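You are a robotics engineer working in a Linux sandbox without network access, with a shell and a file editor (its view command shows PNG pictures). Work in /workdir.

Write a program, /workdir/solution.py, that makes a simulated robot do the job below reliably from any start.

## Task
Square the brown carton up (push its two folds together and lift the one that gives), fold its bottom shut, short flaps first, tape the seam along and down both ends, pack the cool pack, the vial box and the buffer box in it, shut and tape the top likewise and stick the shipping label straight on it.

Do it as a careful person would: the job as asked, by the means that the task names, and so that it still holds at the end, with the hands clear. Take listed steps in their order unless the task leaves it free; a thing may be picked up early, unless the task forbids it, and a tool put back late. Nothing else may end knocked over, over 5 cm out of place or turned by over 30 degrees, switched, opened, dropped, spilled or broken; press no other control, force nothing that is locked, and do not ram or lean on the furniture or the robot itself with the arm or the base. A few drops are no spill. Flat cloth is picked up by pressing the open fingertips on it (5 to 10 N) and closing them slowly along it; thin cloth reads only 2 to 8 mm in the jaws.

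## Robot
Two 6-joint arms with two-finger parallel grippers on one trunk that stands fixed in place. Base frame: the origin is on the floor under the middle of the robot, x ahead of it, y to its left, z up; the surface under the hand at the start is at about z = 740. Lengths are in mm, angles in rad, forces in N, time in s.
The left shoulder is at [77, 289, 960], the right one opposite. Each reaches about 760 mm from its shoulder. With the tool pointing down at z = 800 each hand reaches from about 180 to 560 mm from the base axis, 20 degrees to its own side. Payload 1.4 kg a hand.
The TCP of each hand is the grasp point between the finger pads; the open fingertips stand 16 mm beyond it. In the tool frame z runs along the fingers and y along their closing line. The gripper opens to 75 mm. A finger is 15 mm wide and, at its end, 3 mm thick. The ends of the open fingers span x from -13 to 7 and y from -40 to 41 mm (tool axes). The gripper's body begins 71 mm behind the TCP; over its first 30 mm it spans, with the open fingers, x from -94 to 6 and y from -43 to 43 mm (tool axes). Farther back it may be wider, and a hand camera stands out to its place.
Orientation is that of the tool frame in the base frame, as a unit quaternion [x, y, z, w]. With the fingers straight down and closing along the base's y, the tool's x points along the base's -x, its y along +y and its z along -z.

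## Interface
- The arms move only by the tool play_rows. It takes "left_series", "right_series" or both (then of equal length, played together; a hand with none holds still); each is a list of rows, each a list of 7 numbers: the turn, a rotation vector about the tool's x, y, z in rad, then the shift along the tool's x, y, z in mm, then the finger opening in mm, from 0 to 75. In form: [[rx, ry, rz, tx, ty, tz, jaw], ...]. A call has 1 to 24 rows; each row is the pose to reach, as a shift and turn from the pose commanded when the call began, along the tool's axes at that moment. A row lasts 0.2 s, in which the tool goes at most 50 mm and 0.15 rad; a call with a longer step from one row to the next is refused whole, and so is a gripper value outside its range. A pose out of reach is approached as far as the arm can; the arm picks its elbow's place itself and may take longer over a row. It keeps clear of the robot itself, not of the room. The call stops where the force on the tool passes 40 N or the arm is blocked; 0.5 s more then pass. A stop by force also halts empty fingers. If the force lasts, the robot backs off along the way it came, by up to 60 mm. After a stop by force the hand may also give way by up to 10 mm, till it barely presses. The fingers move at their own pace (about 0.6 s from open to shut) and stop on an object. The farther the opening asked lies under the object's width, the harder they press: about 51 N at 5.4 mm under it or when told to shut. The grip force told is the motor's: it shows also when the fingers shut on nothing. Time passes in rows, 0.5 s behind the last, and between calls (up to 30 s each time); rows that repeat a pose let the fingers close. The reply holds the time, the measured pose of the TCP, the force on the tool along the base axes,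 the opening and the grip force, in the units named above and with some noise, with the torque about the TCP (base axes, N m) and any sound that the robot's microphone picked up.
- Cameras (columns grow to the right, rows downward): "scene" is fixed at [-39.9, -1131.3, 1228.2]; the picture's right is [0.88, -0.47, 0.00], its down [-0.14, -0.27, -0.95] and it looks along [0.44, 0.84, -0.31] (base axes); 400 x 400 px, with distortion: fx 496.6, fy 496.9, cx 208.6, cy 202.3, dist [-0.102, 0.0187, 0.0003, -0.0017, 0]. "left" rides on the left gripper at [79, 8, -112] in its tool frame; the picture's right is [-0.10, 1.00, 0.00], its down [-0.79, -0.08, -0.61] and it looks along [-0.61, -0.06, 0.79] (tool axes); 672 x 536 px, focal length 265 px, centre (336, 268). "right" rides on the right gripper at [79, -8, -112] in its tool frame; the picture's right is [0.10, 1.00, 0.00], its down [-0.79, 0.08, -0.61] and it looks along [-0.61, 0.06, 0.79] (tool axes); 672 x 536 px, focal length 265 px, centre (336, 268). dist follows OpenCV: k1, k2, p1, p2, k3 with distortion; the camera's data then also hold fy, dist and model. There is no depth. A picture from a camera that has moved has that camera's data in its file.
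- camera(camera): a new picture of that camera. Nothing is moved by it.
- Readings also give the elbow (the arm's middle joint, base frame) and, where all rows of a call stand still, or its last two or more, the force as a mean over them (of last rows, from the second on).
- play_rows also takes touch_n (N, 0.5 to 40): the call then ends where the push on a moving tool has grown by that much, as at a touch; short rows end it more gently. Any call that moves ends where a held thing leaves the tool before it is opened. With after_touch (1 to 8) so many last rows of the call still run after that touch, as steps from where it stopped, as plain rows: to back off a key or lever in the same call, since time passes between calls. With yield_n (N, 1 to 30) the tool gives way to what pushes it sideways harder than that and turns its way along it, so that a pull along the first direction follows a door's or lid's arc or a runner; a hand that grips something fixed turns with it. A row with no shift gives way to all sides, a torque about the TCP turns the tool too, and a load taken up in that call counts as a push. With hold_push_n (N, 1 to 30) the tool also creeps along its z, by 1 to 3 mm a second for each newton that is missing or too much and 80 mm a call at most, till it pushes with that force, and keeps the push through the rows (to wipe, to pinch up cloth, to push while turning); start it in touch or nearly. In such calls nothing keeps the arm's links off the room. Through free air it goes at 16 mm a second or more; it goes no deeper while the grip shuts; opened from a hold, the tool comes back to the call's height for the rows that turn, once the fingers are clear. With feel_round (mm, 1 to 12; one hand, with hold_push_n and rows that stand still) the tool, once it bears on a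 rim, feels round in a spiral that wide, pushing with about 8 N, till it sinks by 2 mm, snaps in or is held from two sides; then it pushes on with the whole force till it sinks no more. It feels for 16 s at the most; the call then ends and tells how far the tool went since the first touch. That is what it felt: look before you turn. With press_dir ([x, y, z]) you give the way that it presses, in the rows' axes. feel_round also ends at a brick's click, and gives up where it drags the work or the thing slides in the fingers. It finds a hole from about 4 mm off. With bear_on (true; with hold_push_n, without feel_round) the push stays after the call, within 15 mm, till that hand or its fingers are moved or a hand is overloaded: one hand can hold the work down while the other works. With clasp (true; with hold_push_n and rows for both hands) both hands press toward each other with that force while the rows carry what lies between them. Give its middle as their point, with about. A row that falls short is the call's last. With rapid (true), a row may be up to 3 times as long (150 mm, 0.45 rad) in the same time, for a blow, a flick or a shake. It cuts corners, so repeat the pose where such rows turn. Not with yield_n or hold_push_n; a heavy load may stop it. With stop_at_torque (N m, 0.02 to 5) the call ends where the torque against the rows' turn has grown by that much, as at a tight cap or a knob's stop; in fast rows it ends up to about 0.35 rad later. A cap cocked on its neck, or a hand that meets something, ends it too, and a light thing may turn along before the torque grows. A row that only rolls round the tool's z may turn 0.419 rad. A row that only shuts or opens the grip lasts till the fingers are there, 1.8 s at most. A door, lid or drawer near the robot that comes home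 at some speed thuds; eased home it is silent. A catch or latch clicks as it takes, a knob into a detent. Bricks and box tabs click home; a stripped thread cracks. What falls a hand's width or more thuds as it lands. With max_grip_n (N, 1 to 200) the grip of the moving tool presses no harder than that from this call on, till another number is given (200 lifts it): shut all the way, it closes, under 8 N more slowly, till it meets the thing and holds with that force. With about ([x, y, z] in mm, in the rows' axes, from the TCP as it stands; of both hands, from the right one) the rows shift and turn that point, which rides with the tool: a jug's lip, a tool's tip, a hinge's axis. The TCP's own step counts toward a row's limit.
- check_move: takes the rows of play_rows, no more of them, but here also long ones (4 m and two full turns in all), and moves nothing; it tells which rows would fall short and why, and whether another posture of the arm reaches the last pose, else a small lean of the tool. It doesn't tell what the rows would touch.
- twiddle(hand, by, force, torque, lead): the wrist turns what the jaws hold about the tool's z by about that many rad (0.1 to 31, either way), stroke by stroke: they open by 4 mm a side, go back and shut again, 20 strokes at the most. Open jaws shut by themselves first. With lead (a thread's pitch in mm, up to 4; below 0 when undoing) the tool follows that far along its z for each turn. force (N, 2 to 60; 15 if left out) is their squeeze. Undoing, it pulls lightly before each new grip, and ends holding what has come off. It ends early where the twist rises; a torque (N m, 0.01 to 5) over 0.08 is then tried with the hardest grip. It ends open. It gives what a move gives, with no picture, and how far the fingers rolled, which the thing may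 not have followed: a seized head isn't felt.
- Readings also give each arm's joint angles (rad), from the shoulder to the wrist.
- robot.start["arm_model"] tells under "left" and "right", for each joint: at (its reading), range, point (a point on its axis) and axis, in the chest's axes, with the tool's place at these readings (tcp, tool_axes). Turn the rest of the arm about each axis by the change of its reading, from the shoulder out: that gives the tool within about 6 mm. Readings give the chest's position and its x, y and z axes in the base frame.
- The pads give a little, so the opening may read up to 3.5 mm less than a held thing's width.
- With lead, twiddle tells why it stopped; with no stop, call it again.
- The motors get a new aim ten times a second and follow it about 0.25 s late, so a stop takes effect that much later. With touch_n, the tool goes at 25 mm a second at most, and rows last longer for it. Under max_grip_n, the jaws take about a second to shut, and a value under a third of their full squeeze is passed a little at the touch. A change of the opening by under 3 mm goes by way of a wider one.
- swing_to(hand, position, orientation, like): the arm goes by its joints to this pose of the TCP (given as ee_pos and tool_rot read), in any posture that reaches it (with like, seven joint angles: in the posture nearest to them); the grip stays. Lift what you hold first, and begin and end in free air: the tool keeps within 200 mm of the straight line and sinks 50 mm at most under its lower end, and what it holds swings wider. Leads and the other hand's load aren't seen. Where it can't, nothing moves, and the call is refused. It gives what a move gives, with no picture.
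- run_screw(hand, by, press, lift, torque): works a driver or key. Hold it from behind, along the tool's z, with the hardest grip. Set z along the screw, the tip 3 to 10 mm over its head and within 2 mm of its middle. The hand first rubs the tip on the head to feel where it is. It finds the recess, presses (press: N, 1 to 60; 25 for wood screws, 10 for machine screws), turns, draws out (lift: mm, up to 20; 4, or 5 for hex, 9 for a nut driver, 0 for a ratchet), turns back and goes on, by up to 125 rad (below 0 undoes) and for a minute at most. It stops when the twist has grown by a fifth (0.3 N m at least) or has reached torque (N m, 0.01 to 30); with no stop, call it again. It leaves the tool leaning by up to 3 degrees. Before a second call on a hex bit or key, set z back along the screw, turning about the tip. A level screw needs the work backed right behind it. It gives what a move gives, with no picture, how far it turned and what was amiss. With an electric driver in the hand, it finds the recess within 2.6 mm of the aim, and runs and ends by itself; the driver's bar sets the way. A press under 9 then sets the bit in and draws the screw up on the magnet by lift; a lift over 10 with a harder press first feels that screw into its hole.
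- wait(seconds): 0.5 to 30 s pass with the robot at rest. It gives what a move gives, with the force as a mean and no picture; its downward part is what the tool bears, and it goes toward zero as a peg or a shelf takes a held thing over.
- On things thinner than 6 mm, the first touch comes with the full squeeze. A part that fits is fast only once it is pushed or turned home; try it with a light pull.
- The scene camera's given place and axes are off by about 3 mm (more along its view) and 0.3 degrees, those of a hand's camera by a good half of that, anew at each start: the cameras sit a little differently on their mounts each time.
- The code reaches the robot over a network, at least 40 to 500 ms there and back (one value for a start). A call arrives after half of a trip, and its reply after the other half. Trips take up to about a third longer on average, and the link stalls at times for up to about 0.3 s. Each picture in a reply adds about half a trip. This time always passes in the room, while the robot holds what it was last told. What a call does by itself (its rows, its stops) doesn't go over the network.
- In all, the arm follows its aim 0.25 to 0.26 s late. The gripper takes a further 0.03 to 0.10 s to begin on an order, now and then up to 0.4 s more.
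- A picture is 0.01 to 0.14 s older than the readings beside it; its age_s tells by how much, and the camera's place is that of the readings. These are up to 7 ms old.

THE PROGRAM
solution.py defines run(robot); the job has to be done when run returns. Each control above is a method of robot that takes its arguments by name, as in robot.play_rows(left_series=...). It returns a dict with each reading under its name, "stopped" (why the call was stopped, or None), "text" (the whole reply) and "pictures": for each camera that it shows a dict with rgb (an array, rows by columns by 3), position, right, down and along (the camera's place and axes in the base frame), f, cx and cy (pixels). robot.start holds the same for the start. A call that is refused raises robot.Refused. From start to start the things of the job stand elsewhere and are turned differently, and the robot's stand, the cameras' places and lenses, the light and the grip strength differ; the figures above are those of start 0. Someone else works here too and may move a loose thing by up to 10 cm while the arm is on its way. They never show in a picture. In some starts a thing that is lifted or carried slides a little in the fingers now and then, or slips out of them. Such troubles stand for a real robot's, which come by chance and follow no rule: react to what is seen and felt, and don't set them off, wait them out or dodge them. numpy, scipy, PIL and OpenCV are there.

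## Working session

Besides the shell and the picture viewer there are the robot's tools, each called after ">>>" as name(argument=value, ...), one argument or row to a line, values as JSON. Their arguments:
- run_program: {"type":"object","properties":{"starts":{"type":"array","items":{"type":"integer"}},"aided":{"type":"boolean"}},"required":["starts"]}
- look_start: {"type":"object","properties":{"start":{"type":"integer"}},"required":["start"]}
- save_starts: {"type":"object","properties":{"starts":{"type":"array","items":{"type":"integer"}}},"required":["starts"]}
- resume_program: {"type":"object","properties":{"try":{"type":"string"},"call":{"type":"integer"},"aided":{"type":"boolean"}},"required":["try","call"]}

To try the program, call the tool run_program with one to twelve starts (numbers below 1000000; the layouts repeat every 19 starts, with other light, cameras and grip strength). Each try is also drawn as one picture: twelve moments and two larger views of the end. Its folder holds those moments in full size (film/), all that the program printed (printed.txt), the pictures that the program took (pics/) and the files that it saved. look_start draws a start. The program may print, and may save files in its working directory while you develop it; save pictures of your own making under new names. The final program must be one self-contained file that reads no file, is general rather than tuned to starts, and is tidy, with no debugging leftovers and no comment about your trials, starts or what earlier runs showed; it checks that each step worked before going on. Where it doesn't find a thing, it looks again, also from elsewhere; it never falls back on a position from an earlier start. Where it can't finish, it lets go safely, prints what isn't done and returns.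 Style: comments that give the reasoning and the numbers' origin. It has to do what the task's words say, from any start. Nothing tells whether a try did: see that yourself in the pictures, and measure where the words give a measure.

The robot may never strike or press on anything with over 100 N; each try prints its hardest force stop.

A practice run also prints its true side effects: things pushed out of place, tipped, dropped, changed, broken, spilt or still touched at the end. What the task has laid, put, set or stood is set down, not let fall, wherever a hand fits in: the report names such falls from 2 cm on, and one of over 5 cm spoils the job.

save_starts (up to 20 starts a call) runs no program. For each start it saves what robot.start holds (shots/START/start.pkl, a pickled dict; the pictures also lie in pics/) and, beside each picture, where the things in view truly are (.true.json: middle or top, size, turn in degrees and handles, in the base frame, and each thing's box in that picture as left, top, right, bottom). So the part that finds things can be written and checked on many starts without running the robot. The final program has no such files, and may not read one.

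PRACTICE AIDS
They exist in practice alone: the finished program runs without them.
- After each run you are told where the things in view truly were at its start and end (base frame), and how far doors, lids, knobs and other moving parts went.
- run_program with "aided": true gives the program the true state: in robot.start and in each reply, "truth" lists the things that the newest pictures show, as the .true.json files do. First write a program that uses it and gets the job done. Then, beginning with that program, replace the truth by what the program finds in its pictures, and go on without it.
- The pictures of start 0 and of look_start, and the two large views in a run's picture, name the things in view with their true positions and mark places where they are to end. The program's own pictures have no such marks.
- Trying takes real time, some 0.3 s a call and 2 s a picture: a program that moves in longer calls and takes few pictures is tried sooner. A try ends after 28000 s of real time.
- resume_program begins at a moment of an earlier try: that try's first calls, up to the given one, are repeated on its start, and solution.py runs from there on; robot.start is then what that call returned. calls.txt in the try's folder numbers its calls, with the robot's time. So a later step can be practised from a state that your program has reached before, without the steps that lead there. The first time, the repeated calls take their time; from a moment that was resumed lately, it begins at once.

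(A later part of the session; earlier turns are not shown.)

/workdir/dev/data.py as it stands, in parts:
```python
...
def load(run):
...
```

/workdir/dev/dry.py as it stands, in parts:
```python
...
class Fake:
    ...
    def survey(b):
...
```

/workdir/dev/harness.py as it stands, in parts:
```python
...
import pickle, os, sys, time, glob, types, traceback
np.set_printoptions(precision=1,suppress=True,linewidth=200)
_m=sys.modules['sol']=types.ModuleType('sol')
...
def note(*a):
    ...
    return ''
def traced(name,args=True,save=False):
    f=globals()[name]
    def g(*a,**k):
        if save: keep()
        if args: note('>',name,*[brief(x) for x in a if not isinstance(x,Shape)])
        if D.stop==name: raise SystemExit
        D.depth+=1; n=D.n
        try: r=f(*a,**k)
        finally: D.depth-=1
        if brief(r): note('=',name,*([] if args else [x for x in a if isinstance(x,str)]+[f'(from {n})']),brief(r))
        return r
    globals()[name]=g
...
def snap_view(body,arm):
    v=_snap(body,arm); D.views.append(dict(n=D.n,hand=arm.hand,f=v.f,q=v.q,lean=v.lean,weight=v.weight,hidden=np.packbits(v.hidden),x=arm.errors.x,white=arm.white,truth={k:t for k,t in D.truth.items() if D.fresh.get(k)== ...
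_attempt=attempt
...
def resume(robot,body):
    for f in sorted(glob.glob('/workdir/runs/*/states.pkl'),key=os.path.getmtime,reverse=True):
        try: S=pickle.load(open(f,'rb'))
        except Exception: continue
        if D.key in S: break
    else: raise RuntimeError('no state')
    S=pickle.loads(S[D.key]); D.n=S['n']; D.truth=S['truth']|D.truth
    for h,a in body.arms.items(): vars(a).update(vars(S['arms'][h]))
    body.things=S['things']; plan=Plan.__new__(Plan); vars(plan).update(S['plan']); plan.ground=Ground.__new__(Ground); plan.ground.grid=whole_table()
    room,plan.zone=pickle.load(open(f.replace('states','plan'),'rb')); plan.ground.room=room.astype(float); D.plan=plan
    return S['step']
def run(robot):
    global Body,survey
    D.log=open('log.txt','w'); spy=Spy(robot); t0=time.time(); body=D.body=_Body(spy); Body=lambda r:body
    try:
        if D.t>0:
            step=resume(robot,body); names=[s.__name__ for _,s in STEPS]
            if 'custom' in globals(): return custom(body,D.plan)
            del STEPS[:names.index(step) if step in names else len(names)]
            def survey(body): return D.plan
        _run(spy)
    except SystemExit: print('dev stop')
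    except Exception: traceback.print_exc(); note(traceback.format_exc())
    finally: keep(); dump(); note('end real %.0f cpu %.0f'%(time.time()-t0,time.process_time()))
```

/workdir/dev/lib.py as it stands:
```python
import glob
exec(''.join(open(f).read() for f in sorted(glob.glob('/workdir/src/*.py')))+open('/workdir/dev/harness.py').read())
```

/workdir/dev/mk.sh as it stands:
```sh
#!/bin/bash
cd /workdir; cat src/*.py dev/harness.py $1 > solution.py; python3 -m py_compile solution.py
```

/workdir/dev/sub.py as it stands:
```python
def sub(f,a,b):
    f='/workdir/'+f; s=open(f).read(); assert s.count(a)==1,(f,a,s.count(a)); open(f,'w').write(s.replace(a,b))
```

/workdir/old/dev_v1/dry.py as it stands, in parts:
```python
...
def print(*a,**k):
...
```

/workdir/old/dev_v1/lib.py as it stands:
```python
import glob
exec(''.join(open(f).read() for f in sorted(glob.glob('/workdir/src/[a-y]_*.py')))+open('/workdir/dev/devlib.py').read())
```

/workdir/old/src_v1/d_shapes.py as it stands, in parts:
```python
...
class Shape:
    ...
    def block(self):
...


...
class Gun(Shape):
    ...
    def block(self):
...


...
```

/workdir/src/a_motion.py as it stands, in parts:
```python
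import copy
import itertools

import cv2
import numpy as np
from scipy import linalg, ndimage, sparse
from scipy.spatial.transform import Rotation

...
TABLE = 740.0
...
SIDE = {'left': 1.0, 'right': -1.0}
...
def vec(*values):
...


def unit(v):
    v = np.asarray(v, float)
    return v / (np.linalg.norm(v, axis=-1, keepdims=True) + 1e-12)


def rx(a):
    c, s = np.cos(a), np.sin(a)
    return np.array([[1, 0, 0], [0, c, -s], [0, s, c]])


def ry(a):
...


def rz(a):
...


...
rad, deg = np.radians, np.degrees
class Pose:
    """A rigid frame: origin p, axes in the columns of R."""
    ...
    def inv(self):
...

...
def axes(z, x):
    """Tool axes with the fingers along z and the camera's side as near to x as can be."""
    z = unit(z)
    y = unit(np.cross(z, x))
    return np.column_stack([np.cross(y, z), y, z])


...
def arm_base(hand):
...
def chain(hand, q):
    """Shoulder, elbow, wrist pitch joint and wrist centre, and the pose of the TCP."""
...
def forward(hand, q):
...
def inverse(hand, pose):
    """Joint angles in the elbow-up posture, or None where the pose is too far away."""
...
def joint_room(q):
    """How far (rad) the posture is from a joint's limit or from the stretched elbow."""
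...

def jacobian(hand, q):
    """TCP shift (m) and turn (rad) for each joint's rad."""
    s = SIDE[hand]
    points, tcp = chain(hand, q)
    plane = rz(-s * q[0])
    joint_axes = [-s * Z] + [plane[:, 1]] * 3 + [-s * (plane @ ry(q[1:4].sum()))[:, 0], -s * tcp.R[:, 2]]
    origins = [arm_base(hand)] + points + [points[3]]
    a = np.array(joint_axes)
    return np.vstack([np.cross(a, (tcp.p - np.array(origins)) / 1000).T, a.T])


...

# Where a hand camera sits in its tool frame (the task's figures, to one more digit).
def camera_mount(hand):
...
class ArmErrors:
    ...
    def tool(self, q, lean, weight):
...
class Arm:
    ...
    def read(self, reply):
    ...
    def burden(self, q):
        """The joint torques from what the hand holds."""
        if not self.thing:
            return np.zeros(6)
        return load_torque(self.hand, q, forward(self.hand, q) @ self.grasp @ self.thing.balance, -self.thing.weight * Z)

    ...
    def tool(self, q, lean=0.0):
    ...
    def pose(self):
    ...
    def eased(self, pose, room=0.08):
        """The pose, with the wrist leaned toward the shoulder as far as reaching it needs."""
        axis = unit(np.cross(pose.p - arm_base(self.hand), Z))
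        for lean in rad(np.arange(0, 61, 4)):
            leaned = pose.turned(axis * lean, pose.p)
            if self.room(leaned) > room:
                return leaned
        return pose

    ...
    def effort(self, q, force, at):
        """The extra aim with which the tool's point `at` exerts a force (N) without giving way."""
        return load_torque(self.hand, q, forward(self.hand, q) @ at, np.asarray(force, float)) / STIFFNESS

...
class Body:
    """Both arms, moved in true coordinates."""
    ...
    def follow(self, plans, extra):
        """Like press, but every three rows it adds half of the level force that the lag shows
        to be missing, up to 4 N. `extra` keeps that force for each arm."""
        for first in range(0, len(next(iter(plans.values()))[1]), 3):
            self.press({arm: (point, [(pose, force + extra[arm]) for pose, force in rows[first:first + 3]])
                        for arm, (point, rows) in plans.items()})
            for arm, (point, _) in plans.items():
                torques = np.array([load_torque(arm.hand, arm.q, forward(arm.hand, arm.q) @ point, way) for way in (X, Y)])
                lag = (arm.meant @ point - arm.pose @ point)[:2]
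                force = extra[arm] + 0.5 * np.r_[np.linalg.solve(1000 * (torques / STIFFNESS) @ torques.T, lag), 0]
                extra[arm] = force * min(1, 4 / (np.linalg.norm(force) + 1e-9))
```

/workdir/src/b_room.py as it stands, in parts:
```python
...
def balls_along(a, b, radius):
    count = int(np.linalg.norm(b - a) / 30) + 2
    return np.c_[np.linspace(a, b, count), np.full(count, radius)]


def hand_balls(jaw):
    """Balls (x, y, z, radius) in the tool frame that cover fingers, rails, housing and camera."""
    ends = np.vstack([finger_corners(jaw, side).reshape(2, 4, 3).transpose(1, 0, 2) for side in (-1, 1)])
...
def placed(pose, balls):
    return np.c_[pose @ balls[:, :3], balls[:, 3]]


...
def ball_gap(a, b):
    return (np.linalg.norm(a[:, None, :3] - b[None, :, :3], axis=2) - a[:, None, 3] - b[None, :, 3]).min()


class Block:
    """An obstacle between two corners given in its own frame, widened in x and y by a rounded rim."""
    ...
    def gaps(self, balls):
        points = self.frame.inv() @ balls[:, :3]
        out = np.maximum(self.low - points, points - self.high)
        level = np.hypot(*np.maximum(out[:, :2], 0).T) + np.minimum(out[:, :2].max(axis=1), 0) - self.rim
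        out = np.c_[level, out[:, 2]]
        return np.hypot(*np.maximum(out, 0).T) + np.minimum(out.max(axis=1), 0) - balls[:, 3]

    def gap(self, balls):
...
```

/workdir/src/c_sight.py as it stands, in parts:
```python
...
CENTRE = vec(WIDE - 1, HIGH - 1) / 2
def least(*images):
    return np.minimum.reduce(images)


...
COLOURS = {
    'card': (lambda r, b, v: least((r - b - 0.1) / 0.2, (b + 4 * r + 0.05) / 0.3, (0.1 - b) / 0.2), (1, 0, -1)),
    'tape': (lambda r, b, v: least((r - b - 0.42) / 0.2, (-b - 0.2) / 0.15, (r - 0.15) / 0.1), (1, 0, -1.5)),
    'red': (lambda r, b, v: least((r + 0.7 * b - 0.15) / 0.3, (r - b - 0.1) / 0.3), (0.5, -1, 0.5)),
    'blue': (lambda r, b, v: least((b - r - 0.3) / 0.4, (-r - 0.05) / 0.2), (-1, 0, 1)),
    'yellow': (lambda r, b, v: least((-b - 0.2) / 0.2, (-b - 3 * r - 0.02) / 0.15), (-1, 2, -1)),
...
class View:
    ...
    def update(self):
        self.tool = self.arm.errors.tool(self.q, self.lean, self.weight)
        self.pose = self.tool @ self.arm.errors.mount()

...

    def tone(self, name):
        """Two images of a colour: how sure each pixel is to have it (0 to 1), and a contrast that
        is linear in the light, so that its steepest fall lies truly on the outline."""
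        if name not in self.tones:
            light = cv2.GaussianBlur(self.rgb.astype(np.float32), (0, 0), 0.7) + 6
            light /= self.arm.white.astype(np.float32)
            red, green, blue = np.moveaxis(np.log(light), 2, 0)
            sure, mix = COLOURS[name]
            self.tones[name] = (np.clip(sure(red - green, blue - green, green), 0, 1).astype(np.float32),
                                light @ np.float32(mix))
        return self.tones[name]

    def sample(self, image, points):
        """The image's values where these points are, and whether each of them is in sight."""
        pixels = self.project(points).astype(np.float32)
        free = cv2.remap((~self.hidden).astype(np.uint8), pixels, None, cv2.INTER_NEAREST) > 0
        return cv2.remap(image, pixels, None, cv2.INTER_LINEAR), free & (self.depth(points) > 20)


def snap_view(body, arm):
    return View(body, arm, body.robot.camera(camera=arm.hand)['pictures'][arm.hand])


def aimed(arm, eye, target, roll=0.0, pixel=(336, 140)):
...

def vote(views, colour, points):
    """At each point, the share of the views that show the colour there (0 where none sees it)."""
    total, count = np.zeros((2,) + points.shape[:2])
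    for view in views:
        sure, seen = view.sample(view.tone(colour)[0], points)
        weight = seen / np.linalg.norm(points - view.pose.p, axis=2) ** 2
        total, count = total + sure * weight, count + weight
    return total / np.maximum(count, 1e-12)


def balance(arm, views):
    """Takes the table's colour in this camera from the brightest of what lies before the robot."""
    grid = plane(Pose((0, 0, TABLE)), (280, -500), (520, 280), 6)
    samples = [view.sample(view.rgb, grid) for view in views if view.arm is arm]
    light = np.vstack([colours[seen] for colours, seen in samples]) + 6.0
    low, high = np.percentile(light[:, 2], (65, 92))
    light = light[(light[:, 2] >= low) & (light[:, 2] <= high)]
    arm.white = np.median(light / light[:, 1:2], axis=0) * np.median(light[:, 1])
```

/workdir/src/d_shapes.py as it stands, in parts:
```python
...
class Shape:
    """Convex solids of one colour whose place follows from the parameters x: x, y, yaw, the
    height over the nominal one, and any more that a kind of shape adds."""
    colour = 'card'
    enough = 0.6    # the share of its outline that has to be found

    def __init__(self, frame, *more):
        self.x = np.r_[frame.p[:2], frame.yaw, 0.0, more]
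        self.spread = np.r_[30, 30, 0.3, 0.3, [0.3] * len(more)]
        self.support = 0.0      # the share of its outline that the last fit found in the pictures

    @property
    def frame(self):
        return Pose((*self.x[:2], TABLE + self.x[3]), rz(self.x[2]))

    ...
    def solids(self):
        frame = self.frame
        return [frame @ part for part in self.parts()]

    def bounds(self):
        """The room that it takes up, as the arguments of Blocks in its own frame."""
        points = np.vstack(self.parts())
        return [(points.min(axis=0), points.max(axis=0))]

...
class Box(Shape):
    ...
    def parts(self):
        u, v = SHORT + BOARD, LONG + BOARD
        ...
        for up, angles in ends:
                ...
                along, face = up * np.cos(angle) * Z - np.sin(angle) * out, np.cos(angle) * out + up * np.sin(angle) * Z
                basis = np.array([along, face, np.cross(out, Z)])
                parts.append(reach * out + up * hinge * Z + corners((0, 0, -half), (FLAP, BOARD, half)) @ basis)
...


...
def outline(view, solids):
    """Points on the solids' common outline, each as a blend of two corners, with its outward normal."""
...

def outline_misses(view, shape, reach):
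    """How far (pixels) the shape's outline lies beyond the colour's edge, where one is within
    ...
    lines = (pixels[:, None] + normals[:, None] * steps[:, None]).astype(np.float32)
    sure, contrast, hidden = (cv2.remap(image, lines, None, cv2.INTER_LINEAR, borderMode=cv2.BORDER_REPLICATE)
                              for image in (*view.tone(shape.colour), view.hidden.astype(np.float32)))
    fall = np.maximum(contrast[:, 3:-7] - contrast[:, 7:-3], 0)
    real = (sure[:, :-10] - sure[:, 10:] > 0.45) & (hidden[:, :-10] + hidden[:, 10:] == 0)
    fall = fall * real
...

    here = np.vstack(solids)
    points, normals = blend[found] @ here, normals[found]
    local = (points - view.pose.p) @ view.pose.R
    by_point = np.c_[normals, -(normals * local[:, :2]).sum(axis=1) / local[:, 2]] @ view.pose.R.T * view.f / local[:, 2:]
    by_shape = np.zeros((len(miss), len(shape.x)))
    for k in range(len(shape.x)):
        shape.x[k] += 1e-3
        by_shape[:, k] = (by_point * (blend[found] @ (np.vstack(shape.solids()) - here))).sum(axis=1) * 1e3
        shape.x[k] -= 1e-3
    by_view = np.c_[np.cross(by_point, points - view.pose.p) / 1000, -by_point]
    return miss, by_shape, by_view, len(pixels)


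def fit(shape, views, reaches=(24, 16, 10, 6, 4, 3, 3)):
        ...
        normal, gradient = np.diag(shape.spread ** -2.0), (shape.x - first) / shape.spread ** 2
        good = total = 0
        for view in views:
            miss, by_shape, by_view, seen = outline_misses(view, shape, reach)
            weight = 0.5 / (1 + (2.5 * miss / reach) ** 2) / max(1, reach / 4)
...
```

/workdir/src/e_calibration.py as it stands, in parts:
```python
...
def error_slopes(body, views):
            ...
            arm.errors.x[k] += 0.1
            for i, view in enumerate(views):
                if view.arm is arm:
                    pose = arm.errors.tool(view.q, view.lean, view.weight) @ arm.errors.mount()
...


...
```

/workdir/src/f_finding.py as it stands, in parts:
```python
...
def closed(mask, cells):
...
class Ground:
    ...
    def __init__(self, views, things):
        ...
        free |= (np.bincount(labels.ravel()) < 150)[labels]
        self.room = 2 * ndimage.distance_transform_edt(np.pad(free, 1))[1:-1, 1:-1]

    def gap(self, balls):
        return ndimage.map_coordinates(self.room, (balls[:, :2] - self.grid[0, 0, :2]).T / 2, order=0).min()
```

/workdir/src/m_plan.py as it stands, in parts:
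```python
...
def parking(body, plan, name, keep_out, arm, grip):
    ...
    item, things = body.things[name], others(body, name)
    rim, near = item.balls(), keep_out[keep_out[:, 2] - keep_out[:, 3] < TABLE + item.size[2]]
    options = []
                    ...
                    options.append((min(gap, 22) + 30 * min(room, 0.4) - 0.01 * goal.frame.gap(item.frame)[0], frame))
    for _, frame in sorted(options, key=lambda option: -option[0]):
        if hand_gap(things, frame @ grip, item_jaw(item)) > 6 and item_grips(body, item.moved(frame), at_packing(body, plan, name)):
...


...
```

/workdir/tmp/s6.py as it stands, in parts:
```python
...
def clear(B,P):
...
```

```bash
cd /workdir; cat runs/070_start6/log.txt; dmesg 2>/dev/null | tail -3; cat /sys/fs/cgroup/memory.events /sys/fs/cgroup/memory.max /sys/fs/cgroup/memory.peak 2>/dev/null; ls -la runs/070_start6/.link | head; ps aux --sort=-rss | head -5 | cut -c1-150
cat > tmp/t1.py <<'E'
exec(open('/workdir/dev/data.py').read())
import resource,cProfile,pstats
b,V,T=load('069_start7'); it=iter(V)
def snap_view(b,a): return next(it)
def travel(*a,**k): pass
Body.anchor=lambda s:None
pr=cProfile.Profile(); pr.enable(); survey(b); pr.disable()
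print('rss',resource.getrusage(0).ru_maxrss/1e3,'cpu',time.process_time())
pstats.Stats(pr).sort_stats('cumtime').print_stats(22)
E
python3 tmp/t1.py | cut -c1-130
```

```text
#0 t0  STEP survey
#72 t124  places [388.   0. 740.] [363. -85. 740.]@0
#72 t124  carton [ 364.7 -145.2] -14.5° s0.99 | err [-0.3 -3.2] 0.5°
#72 t124  tape gun [ 337.2 -521.7] 0.3° s0.97 | err [ 0.2 -1.7] 0.3°
#72 t124  label [ 537.8 -438.5] -11.3° s0.98 | err [-0.2 -2.5] -0.3°
#72 t124  cool pack [273.4 210.6] 60.0° s0.67 | err [-2.6 -4.4] 1.0°
#72 t124  vial box [281.9  69. ] 59.7° s0.70 | err [-0.1 -2. ] -0.3°
#72 t124  buffer box [427.7 132.5] 60.7° s0.72 | err [ 0.7 -1.5] -0.3°
#72 t124  STEP square_up
total 752
drwxr-xr-x 2 agent agent 4096 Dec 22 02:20 .
drwxr-xr-x 4 agent agent 4096 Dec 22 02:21 ..
-rw-r--r-- 1 agent agent 5957 Jan  1  1970 answer0
-rw-r--r-- 1 agent agent 4381 Jan  1  1970 answer1
-rw-r--r-- 1 agent agent 4357 Jan  1  1970 answer10
-rw-r--r-- 1 agent agent 2804 Jan  1  1970 answer11
-rw-r--r-- 1 agent agent 4497 Jan  1  1970 answer12
-rw-r--r-- 1 agent agent 2950 Jan  1  1970 answer13
-rw-r--r-- 1 agent agent 4544 Jan  1  1970 answer14
USER       PID %CPU %MEM    VSZ   RSS TTY      STAT START   TIME COMMAND
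root         1  0.3  0.3  68212 13748 ?        S<Ll Dec21   1:48 /process_api --firecracker-init --addr 0.0.0.0:2024 --max-ws-buffer-size 32768 --bloc
agent    10066  0.0  0.1   7112  4216 ?        R    02:30   0:00 ps aux --sort=-rss
agent      446  0.0  0.0   6236  3724 ?        Ss   Dec21   0:01 bash /dev/fd/3
rss 1148.86 cpu 62.792812892
         8822119 function calls (8819654 primitive calls) in 54.434 seconds

   Ordered by: cumulative time
   List reduced from 501 to 22 due to restriction <22>

   ncalls  tottime  percall  cumtime  percall filename:lineno(function)
        1    0.001    0.001   54.434   54.434 <string>:2412(survey)
        9    2.470    0.274   20.760    2.307 <string>:756(vote)
        6    0.000    0.000   19.430    3.238 <string>:1349(find)
        2    0.263    0.131   13.105    6.552 <string>:723(survey_poses)
      748    0.313    0.000    9.163    0.012 <string>:703(sample)
      982    0.014    0.000    8.516    0.009 <string>:547(clearance)
        3    0.001    0.000    7.850    2.617 <string>:1207(find_item)
     1964    0.037    0.000    7.378    0.004 <string>:497(arm_balls)
        1    0.597    0.597    6.757    6.757 <string>:1036(match_spots)
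        2    0.070    0.035    6.513    3.257 <string>:1093(calibrate)
      982    2.361    0.002    6.457    0.007 <string>:691(tone)
        1    0.007    0.007    6.249    6.249 <string>:1237(find_label)
     3950    5.926    0.002    5.926    0.002 <string>:665(project)
     5391    0.032    0.000    5.691    0.001 <string>:277(weight)
     5391    0.678    0.000    5.647    0.001 <string>:192(gravity_torque)
        3    0.000    0.000    5.271    1.757 <string>:1240(<genexpr>)
        1    0.010    0.010    4.982    4.982 <string>:1293(__init__)
       32    4.640    0.145    4.640    0.145 {method 'detectAndCompute' of 'cv2.Feature2D' objects}
   118765    4.388    0.000    4.388    0.000 {method 'reduce' of 'numpy.ufunc' objects}
      860    0.430    0.001    4.366    0.005 <string>:972(outline_misses)
```

```bash
cd /workdir; python3 - <<'E'
exec(open('dev/sub.py').read())
sub('src/a_motion.py','import copy\nimport itertools\n','import copy\nimport functools\nimport itertools\n')
sub('src/a_motion.py','''def rx(a):''','''def cross(a, b):
    """Like np.cross, but quicker on few vectors."""
    a, b = np.asarray(a, float).T, np.asarray(b, float).T
    return np.array([a[1] * b[2] - a[2] * b[1], a[2] * b[0] - a[0] * b[2], a[0] * b[1] - a[1] * b[0]]).T


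def rx(a):''')
s=open('src/a_motion.py').read()
a=s.index('def jacobian('); b=s.index('# Where a hand camera sits')
s=s[:a]+'''def joint_lines(hand, q):
    """The joints' axes, a point on each, and the pose of the TCP."""
    s = SIDE[hand]
    points, tcp = chain(hand, q)
    plane = rz(-s * q[0])
    return (np.array([-s * Z] + [plane[:, 1]] * 3 + [-s * (plane @ ry(q[1:4].sum()))[:, 0], -s * tcp.R[:, 2]]),
            np.array([arm_base(hand)] + points + [points[3]]), tcp)


def load_torque(hand, q, point, force):
    """Joint torques (N m) that a force (N) at a point of the tool frame makes."""
    directions, origins, tcp = joint_lines(hand, q)
    return cross(directions, tcp @ point - origins) @ force / 1000


def gravity_torque(hand, q):
    """Rough joint torques from the arm's own weight; the calibration fits their scale."""
    directions, origins, tcp = joint_lines(hand, q)
    kilograms = vec(0, 1.2, 1.0, 0.45, 0.4, 0.7)    # of the link beyond each joint
    centres = np.vstack([origins[0], (origins[1:3] + origins[2:4]) / 2, origins[4], origins[4] + 30 * tcp.R[:, 2], tcp @ (-40, 0, -85)])
    levers = np.triu(np.tile(kilograms, (6, 1)))
    return -9.81 * cross(directions, levers @ centres - levers.sum(axis=1)[:, None] * origins)[:, 2] / 1000


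'''+s[b:]
s=s.replace("forward(self.hand, q) @ self.grasp @ self.thing.balance","self.grasp @ self.thing.balance").replace("forward(self.hand, q) @ at, np.asarray","at, np.asarray").replace("forward(arm.hand, arm.q) @ point, way","point, way")
s=s.replace("unit(np.cross(z, x))","unit(cross(z, x))").replace("[np.cross(y, z), y, z]","[cross(y, z), y, z]").replace("unit(np.cross(pose.p","unit(cross(pose.p")
s=s.replace("    return v / (np.linalg.norm(v, axis=-1, keepdims=True) + 1e-12)","    return v / (np.sqrt((v * v).sum(axis=-1, keepdims=True)) + 1e-12)")
open('src/a_motion.py','w').write(s)
sub('src/b_room.py','''    count = int(np.linalg.norm(b - a) / 30) + 2
    return np.c_[np.linspace(a, b, count), np.full(count, radius)]


def hand_balls''','''    count = int(np.linalg.norm(b - a) / 30) + 2
    return np.append(a, radius) + np.arange(count)[:, None] * np.append(b - a, 0) / (count - 1)


@functools.lru_cache(maxsize=100)
def hand_balls''')
sub('src/b_room.py',"    return np.c_[pose @ balls[:, :3], balls[:, 3]]","    return np.hstack([pose @ balls[:, :3], balls[:, 3:]])")
sub('src/b_room.py',"    return (np.linalg.norm(a[:, None, :3] - b[None, :, :3], axis=2) - a[:, None, 3] - b[None, :, 3]).min()","    return (cdist(a[:, :3], b[:, :3]) - a[:, 3:] - b[:, 3]).min()")
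sub('src/a_motion.py',"from scipy.spatial.transform","from scipy.spatial.distance import cdist\nfrom scipy.spatial.transform")
sub('src/b_room.py','''        points = self.frame.inv() @ balls[:, :3]
        out = np.maximum(self.low - points, points - self.high)
        level = np.hypot(*np.maximum(out[:, :2], 0).T) + np.minimum(out[:, :2].max(axis=1), 0) - self.rim
        out = np.c_[level, out[:, 2]]
        return np.hypot(*np.maximum(out, 0).T) + np.minimum(out.max(axis=1), 0) - balls[:, 3]
''','''        def joined(a, b):       # the signed distance from a corner, given those from its two faces
            return np.hypot(np.maximum(a, 0), np.maximum(b, 0)) + np.minimum(np.maximum(a, b), 0)
        points = (balls[:, :3] - self.frame.p) @ self.frame.R
        x, y, z = np.maximum(self.low - points, points - self.high).T
        return joined(joined(x, y) - self.rim, z) - balls[:, 3]
''')
sub('src/d_shapes.py','''        frame = self.frame
        return np.min([Block(frame, *bound).gaps(balls) for bound in self.bounds()], axis=0)
''','''        if not np.array_equal(self.x, self.blocks[0]):
            self.blocks = self.x.copy(), [Block(self.frame, *bound) for bound in self.bounds()]
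        return np.min([block.gaps(balls) for block in self.blocks[1]], axis=0)
''')
sub('src/d_shapes.py','''that has to be found
''','''that has to be found
    blocks = None, []       # the bounds, and the parameters for which they were worked out
''')
sub('src/d_shapes.py',"np.cross(out, Z)","cross(out, Z)")
s=open('src/c_sight.py').read()
a=s.index('    def tone(self'); b=s.index('def snap_view(')
s=s[:a]+'''    def tone(self, name):
        """Two images of a colour: how sure each pixel is to have it (0 to 255), and a contrast that
        is linear in the light, so that its steepest fall lies truly on the outline."""
        if name not in self.tones:
            if len(self.tones) > 2:
                self.tones.clear()      # to spare memory
            red, green, blue = (cv2.GaussianBlur(np.float32(plane), (0, 0), 0.7) / float(white) + float(6 / white)
                                for plane, white in zip(cv2.split(self.rgb), self.arm.white))
            sure, mix = COLOURS[name]
            self.tones[name] = (np.uint8(255 * np.clip(sure(np.log(red / green), np.log(blue / green), np.log(green)), 0, 1)),
                                np.int16(2000 * (mix[0] * red + mix[1] * green + mix[2] * blue)))
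        return self.tones[name]

    def sample(self, image, grid):
        """The image's values at the points of a plane's grid, and whether each of them is in sight."""
        local = self.pose.R.T @ np.column_stack([grid[0, 1] - grid[0, 0], grid[1, 0] - grid[0, 0], grid[0, 0] - self.pose.p])
        lens, size = np.array([[self.f, 0, CENTRE[0]], [0, self.f, CENTRE[1]], [0, 0, 1]]), grid.shape[1::-1]
        values, free = (cv2.warpPerspective(source, lens @ local, size, flags=cv2.WARP_INVERSE_MAP | cv2.INTER_LINEAR)
                        for source in (image, np.uint8(~self.hidden)))
        return values, (free > 0) & (np.add.outer(np.arange(size[1]) * local[2, 1] + local[2, 2], np.arange(size[0]) * local[2, 0]) > 20)


'''+s[b:]
a=s.index('def vote('); b=s.index('def balance(')
s=s[:a]+'''def vote(views, colour, grid):
    """At each point of a grid, the share of the views that show the colour there (0 where none
    sees it). Near views count more."""
    total, count = np.zeros((2,) + grid.shape[:2], np.float32)
    for view in views:
        sure, seen = view.sample(view.tone(colour)[0], grid)
        down, along = (np.float32(((line - view.pose.p) ** 2).sum(axis=1)) for line in (grid[:, 0], grid[0]))
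        weight = seen / np.add.outer(down - down[0], along)
        total, count = total + sure * weight, count + weight
    return total / 255 / np.maximum(count, 1e-12)


'''+s[b:]
s=s.replace("    return np.minimum.reduce(images)","    return functools.reduce(np.minimum, images)")
open('src/c_sight.py','w').write(s)
sub('src/d_shapes.py','''borderMode=cv2.BORDER_REPLICATE)
                              for image in (*view.tone(shape.colour), view.hidden.astype(np.float32)))''','''borderMode=cv2.BORDER_REPLICATE).astype(float)
                              for image in (*view.tone(shape.colour), view.hidden.view(np.uint8)))''')
sub('src/d_shapes.py',"sure[:, 10:] > 0.45)","sure[:, 10:] > 115)")
sub('src/d_shapes.py','''    for k in range(len(shape.x)):
        shape.x[k] += 1e-3
        by_shape[:, k] = (by_point * (blend[found] @ (np.vstack(shape.solids()) - here))).sum(axis=1) * 1e3
        shape.x[k] -= 1e-3
''','''    for k, slope in enumerate(shape.slopes()):
        by_shape[:, k] = (by_point * (blend[found] @ slope)).sum(axis=1)
''')
sub('src/d_shapes.py','''    def bounds(self):
        """The room''','''    def slopes(self):
        """The derivatives of the solids' corners by each parameter."""
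        here, other = np.vstack(self.solids()), copy.copy(self)
        for step in np.eye(len(self.x)) / 1000:
            other.x = self.x + step
            yield 1000 * (np.vstack(other.solids()) - here)

    def bounds(self):
        """The room''')
sub('src/d_shapes.py','''def outline_misses(view, shape, reach):''','''def outline_misses(view, shape, slopes, reach):''')
sub('src/d_shapes.py','''    by_shape = np.zeros((len(miss), len(shape.x)))
    for k, slope in enumerate(shape.slopes()):
        by_shape[:, k] = (by_point * (blend[found] @ slope)).sum(axis=1)
''','''    by_shape = (by_point * (blend[found] @ slopes)).sum(axis=2).T
''')
sub('src/d_shapes.py','''        here, other = np.vstack(self.solids()), copy.copy(self)
        for step in np.eye(len(self.x)) / 1000:
            other.x = self.x + step
            yield 1000 * (np.vstack(other.solids()) - here)
''','''        here, other, slopes = np.vstack(self.solids()), copy.copy(self), []
        for step in np.eye(len(self.x)) / 1000:
            other.x = self.x + step
            slopes.append(1000 * (np.vstack(other.solids()) - here))
        return np.array(slopes)
''')
sub('src/d_shapes.py','''        good = total = 0
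        for view in views:
            miss, by_shape, by_view, seen = outline_misses(view, shape, reach)''','''        good, total, by_corner = 0, 0, shape.slopes()
        for view in views:
            miss, by_shape, by_view, seen = outline_misses(view, shape, by_corner, reach)''')
sub('src/d_shapes.py','''    here = np.vstack(solids)
    points, normals = blend[found] @ here, normals[found]''','''    points, normals = blend[found] @ np.vstack(solids), normals[found]''')
sub('src/e_calibration.py','''            for i, view in enumerate(views):
                off, by_shape, by_view, _ = outline_misses(view, shape, 2 * scale + 1.5)''','''            by_corner = shape.slopes()
            for i, view in enumerate(views):
                off, by_shape, by_view, _ = outline_misses(view, shape, by_corner, 2 * scale + 1.5)''')
sub('src/c_sight.py','''        self.tool = self.arm.errors.tool(self.q, self.lean, self.weight)
''','''        self.tool = self.arm.errors.tool(self.q, self.lean, self.weight)
''')
sub('src/f_finding.py','''        self.room = 2 * ndimage.distance_transform_edt(np.pad(free, 1))[1:-1, 1:-1]

    def gap(self, balls):
        return ndimage.map_coordinates(self.room, (balls[:, :2] - self.grid[0, 0, :2]).T / 2, order=0).min()
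''','''        self.room = self.distances(free)

    @staticmethod
    def distances(free):
        return 2 * cv2.distanceTransform(np.pad(np.uint8(free), 1), cv2.DIST_L2, cv2.DIST_MASK_PRECISE)[1:-1, 1:-1]

    def cells(self, balls):
        return (balls[..., :2] - self.grid[0, 0, :2]) / 2

    def room_among(self, balls, height):
        """For each cell, the distance to the nearest of these balls below a height."""
        taken, over = np.zeros(self.room.shape, np.uint8), np.maximum(balls[:, 2] - TABLE - height, 0)
        for (row, column), radius, rise in zip(np.round(self.cells(balls)).astype(int), balls[:, 3], over):
            if rise <= radius:
                cv2.circle(taken, (int(column), int(row)), int(np.sqrt(radius ** 2 - rise ** 2) / 2), 1, -1)
        return self.distances(~closed(taken, 13))

    def gaps(self, balls, room=None):
        return ndimage.map_coordinates(self.room if room is None else room, np.moveaxis(self.cells(balls), -1, 0), order=0)

    def gap(self, balls):
        return self.gaps(balls).min()
''')
s=open('src/m_plan.py').read()
a=s.index('    rim, near = item.balls()'); b=s.index('    for _, frame in sorted(options')
s=s[:a]+'''    ground, spots = plan.ground, plane(Pose((0, 0, TABLE)), (190, -560), (590, 560), 12).reshape(-1, 3)
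    spots = spots[np.hypot(*(spots - arm_base(arm.hand))[:, :2].T) < 530]
    room = np.minimum(2 * ground.room, ground.room_among(keep_out, item.size[2] + 10))
    options = []
    for turn in map(rz, rad((0, 45, 90, 135))):
        balls = placed(Pose(R=turn), item.balls()) + np.c_[spots, np.zeros(len(spots))][:, None]
        # Between two items there has to be room for a finger as well.
        gaps = np.min([ground.gaps(balls, room)] + [thing.gaps(balls.reshape(-1, 4)).reshape(len(spots), -1) - 12 * isinstance(thing, Item)
                                                    for thing in things], axis=(0, 2))
        for spot, gap in zip(spots[gaps > 6], gaps[gaps > 6]):
            for frame in (Pose(spot, turn), Pose(spot, turn @ rz(np.pi))):
                reach = joint_room(inverse(arm.hand, frame @ grip + 20 * Z))
                if reach > 0.15:
                    options.append((min(gap, 22) + 30 * min(reach, 0.4) - 0.01 * np.linalg.norm(spot - item.frame.p), frame))
'''+s[b:]
open('src/m_plan.py','w').write(s)
sub('dev/harness.py',"np.set_printoptions","cv2.setNumThreads(1)\nnp.set_printoptions")
sub('dev/harness.py',"plan.ground.room=room.astype(float)","plan.ground.room=room.astype(np.float32)")
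sub('dev/harness.py',"note('end real %.0f cpu %.0f'%(time.time()-t0,time.process_time()))","import resource; note('end real %.0f cpu %.0f rss %.0f'%(time.time()-t0,time.process_time(),resource.getrusage(0).ru_maxrss/1e3))")
sub('dev/harness.py',"hidden=np.packbits(v.hidden)","hidden=cv2.imencode('.png',np.uint8(v.hidden))[1]")
E
sed -i 's/^def traced(/def traced(/' dev/harness.py; cat > tmp/t1.py <<'E'
exec(open('/workdir/dev/data.py').read())
import resource,cProfile,pstats
b,V,T=load('069_start7'); it=iter(V); print('rss',resource.getrusage(0).ru_maxrss/1e3)
def snap_view(b,a): return next(it)
def travel(*a,**k): pass
Body.anchor=lambda s:None
_ms=match_spots
def match_spots(V):
    r=_ms(V); print('rss',resource.getrusage(0).ru_maxrss/1e3,len(r)); return r
pr=cProfile.Profile(); pr.enable(); survey(b); pr.disable()
print('rss',resource.getrusage(0).ru_maxrss/1e3,'cpu',time.process_time())
for k,s in b.things.items():
    if isinstance(s,Shape): print(k,off(s,T))
pstats.Stats(pr).sort_stats('cumtime').print_stats(16)
E
python3 tmp/t1.py | cut -c1-130
```

```text
rss 145.116
rss 237.208 15040
rss 312.348 cpu 42.418185605
carton [412.9  76.4] -0.3° s0.99 | err [-2.1  1.4] -0.3°
tape gun [ 434.4 -349.6] 10.0° s0.99 | err [-4.6  1.4] -0.0°
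label [ 594.8 -224.9] -0.3° s0.97 | err [-5.2  0.1] -0.3°
cool pack [562.4 382.3] 156.9° s0.50 | err [8.4 2.3] -0.1°
vial box [369.3 262.1] 177.7° s0.84 | err [-0.7  2.1] -0.3°
buffer box [500.8 256.1] 132.2° s0.78 | err [-1.2  1.1] -0.8°
         3120382 function calls (3117907 primitive calls) in 36.382 seconds

   Ordered by: cumulative time
   List reduced from 545 to 16 due to restriction <16>

   ncalls  tottime  percall  cumtime  percall filename:lineno(function)
        1    0.001    0.001   36.382   36.382 <string>:2442(survey)
        1    0.000    0.000    9.581    9.581 /workdir/tmp/t1.py:8(match_spots)
        1    0.765    0.765    9.580    9.580 <string>:1049(match_spots)
        2    0.100    0.050    8.064    4.032 <string>:1106(calibrate)
        6    0.002    0.000    8.008    1.335 <string>:1381(find)
        2    0.340    0.170    7.158    3.579 <string>:729(survey_poses)
       32    6.790    0.212    6.790    0.212 {method 'detectAndCompute' of 'cv2.Feature2D' objects}
        9    0.369    0.041    6.577    0.731 <string>:762(vote)
      860    0.409    0.000    5.684    0.007 <string>:990(outline_misses)
      982    1.547    0.002    5.210    0.005 <string>:694(tone)
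      982    0.019    0.000    3.989    0.004 <string>:550(clearance)
     1964    0.049    0.000    3.375    0.002 <string>:500(arm_balls)
      860    1.437    0.002    2.983    0.003 <string>:965(outline)
        1    0.008    0.008    2.704    2.704 <string>:1251(find_label)
    16699    1.313    0.000    2.700    0.000 <string>:141(chain)
      748    0.258    0.000    2.609    0.003 <string>:707(sample)
```

```bash
cd /workdir && ls && wc -l src/*.py && (ROOM=1 timeout 500 python3 dev/dry.py 6 7 11 2>&1 | tail -30)
```

```text
__pycache__
dev
old
pics
runs
shots
solution.py
src
start0
tmp
   456 src/a_motion.py
   160 src/b_room.py
   165 src/c_sight.py
   256 src/d_shapes.py
   120 src/e_calibration.py
   184 src/f_finding.py
    94 src/g_looking.py
   100 src/h_handling.py
   332 src/i_carton.py
   139 src/j_tape.py
   126 src/k_packing.py
    92 src/l_label.py
   213 src/m_plan.py
   140 src/z_job.py
  2577 total
6    sim 144 calls 75 cpu 9 [388.   0. 740.]
7    sim 103 calls 54 cpu 8 [388.   0. 740.]
11    sim 150 calls 82 cpu 9 [388.   0. 740.]
```

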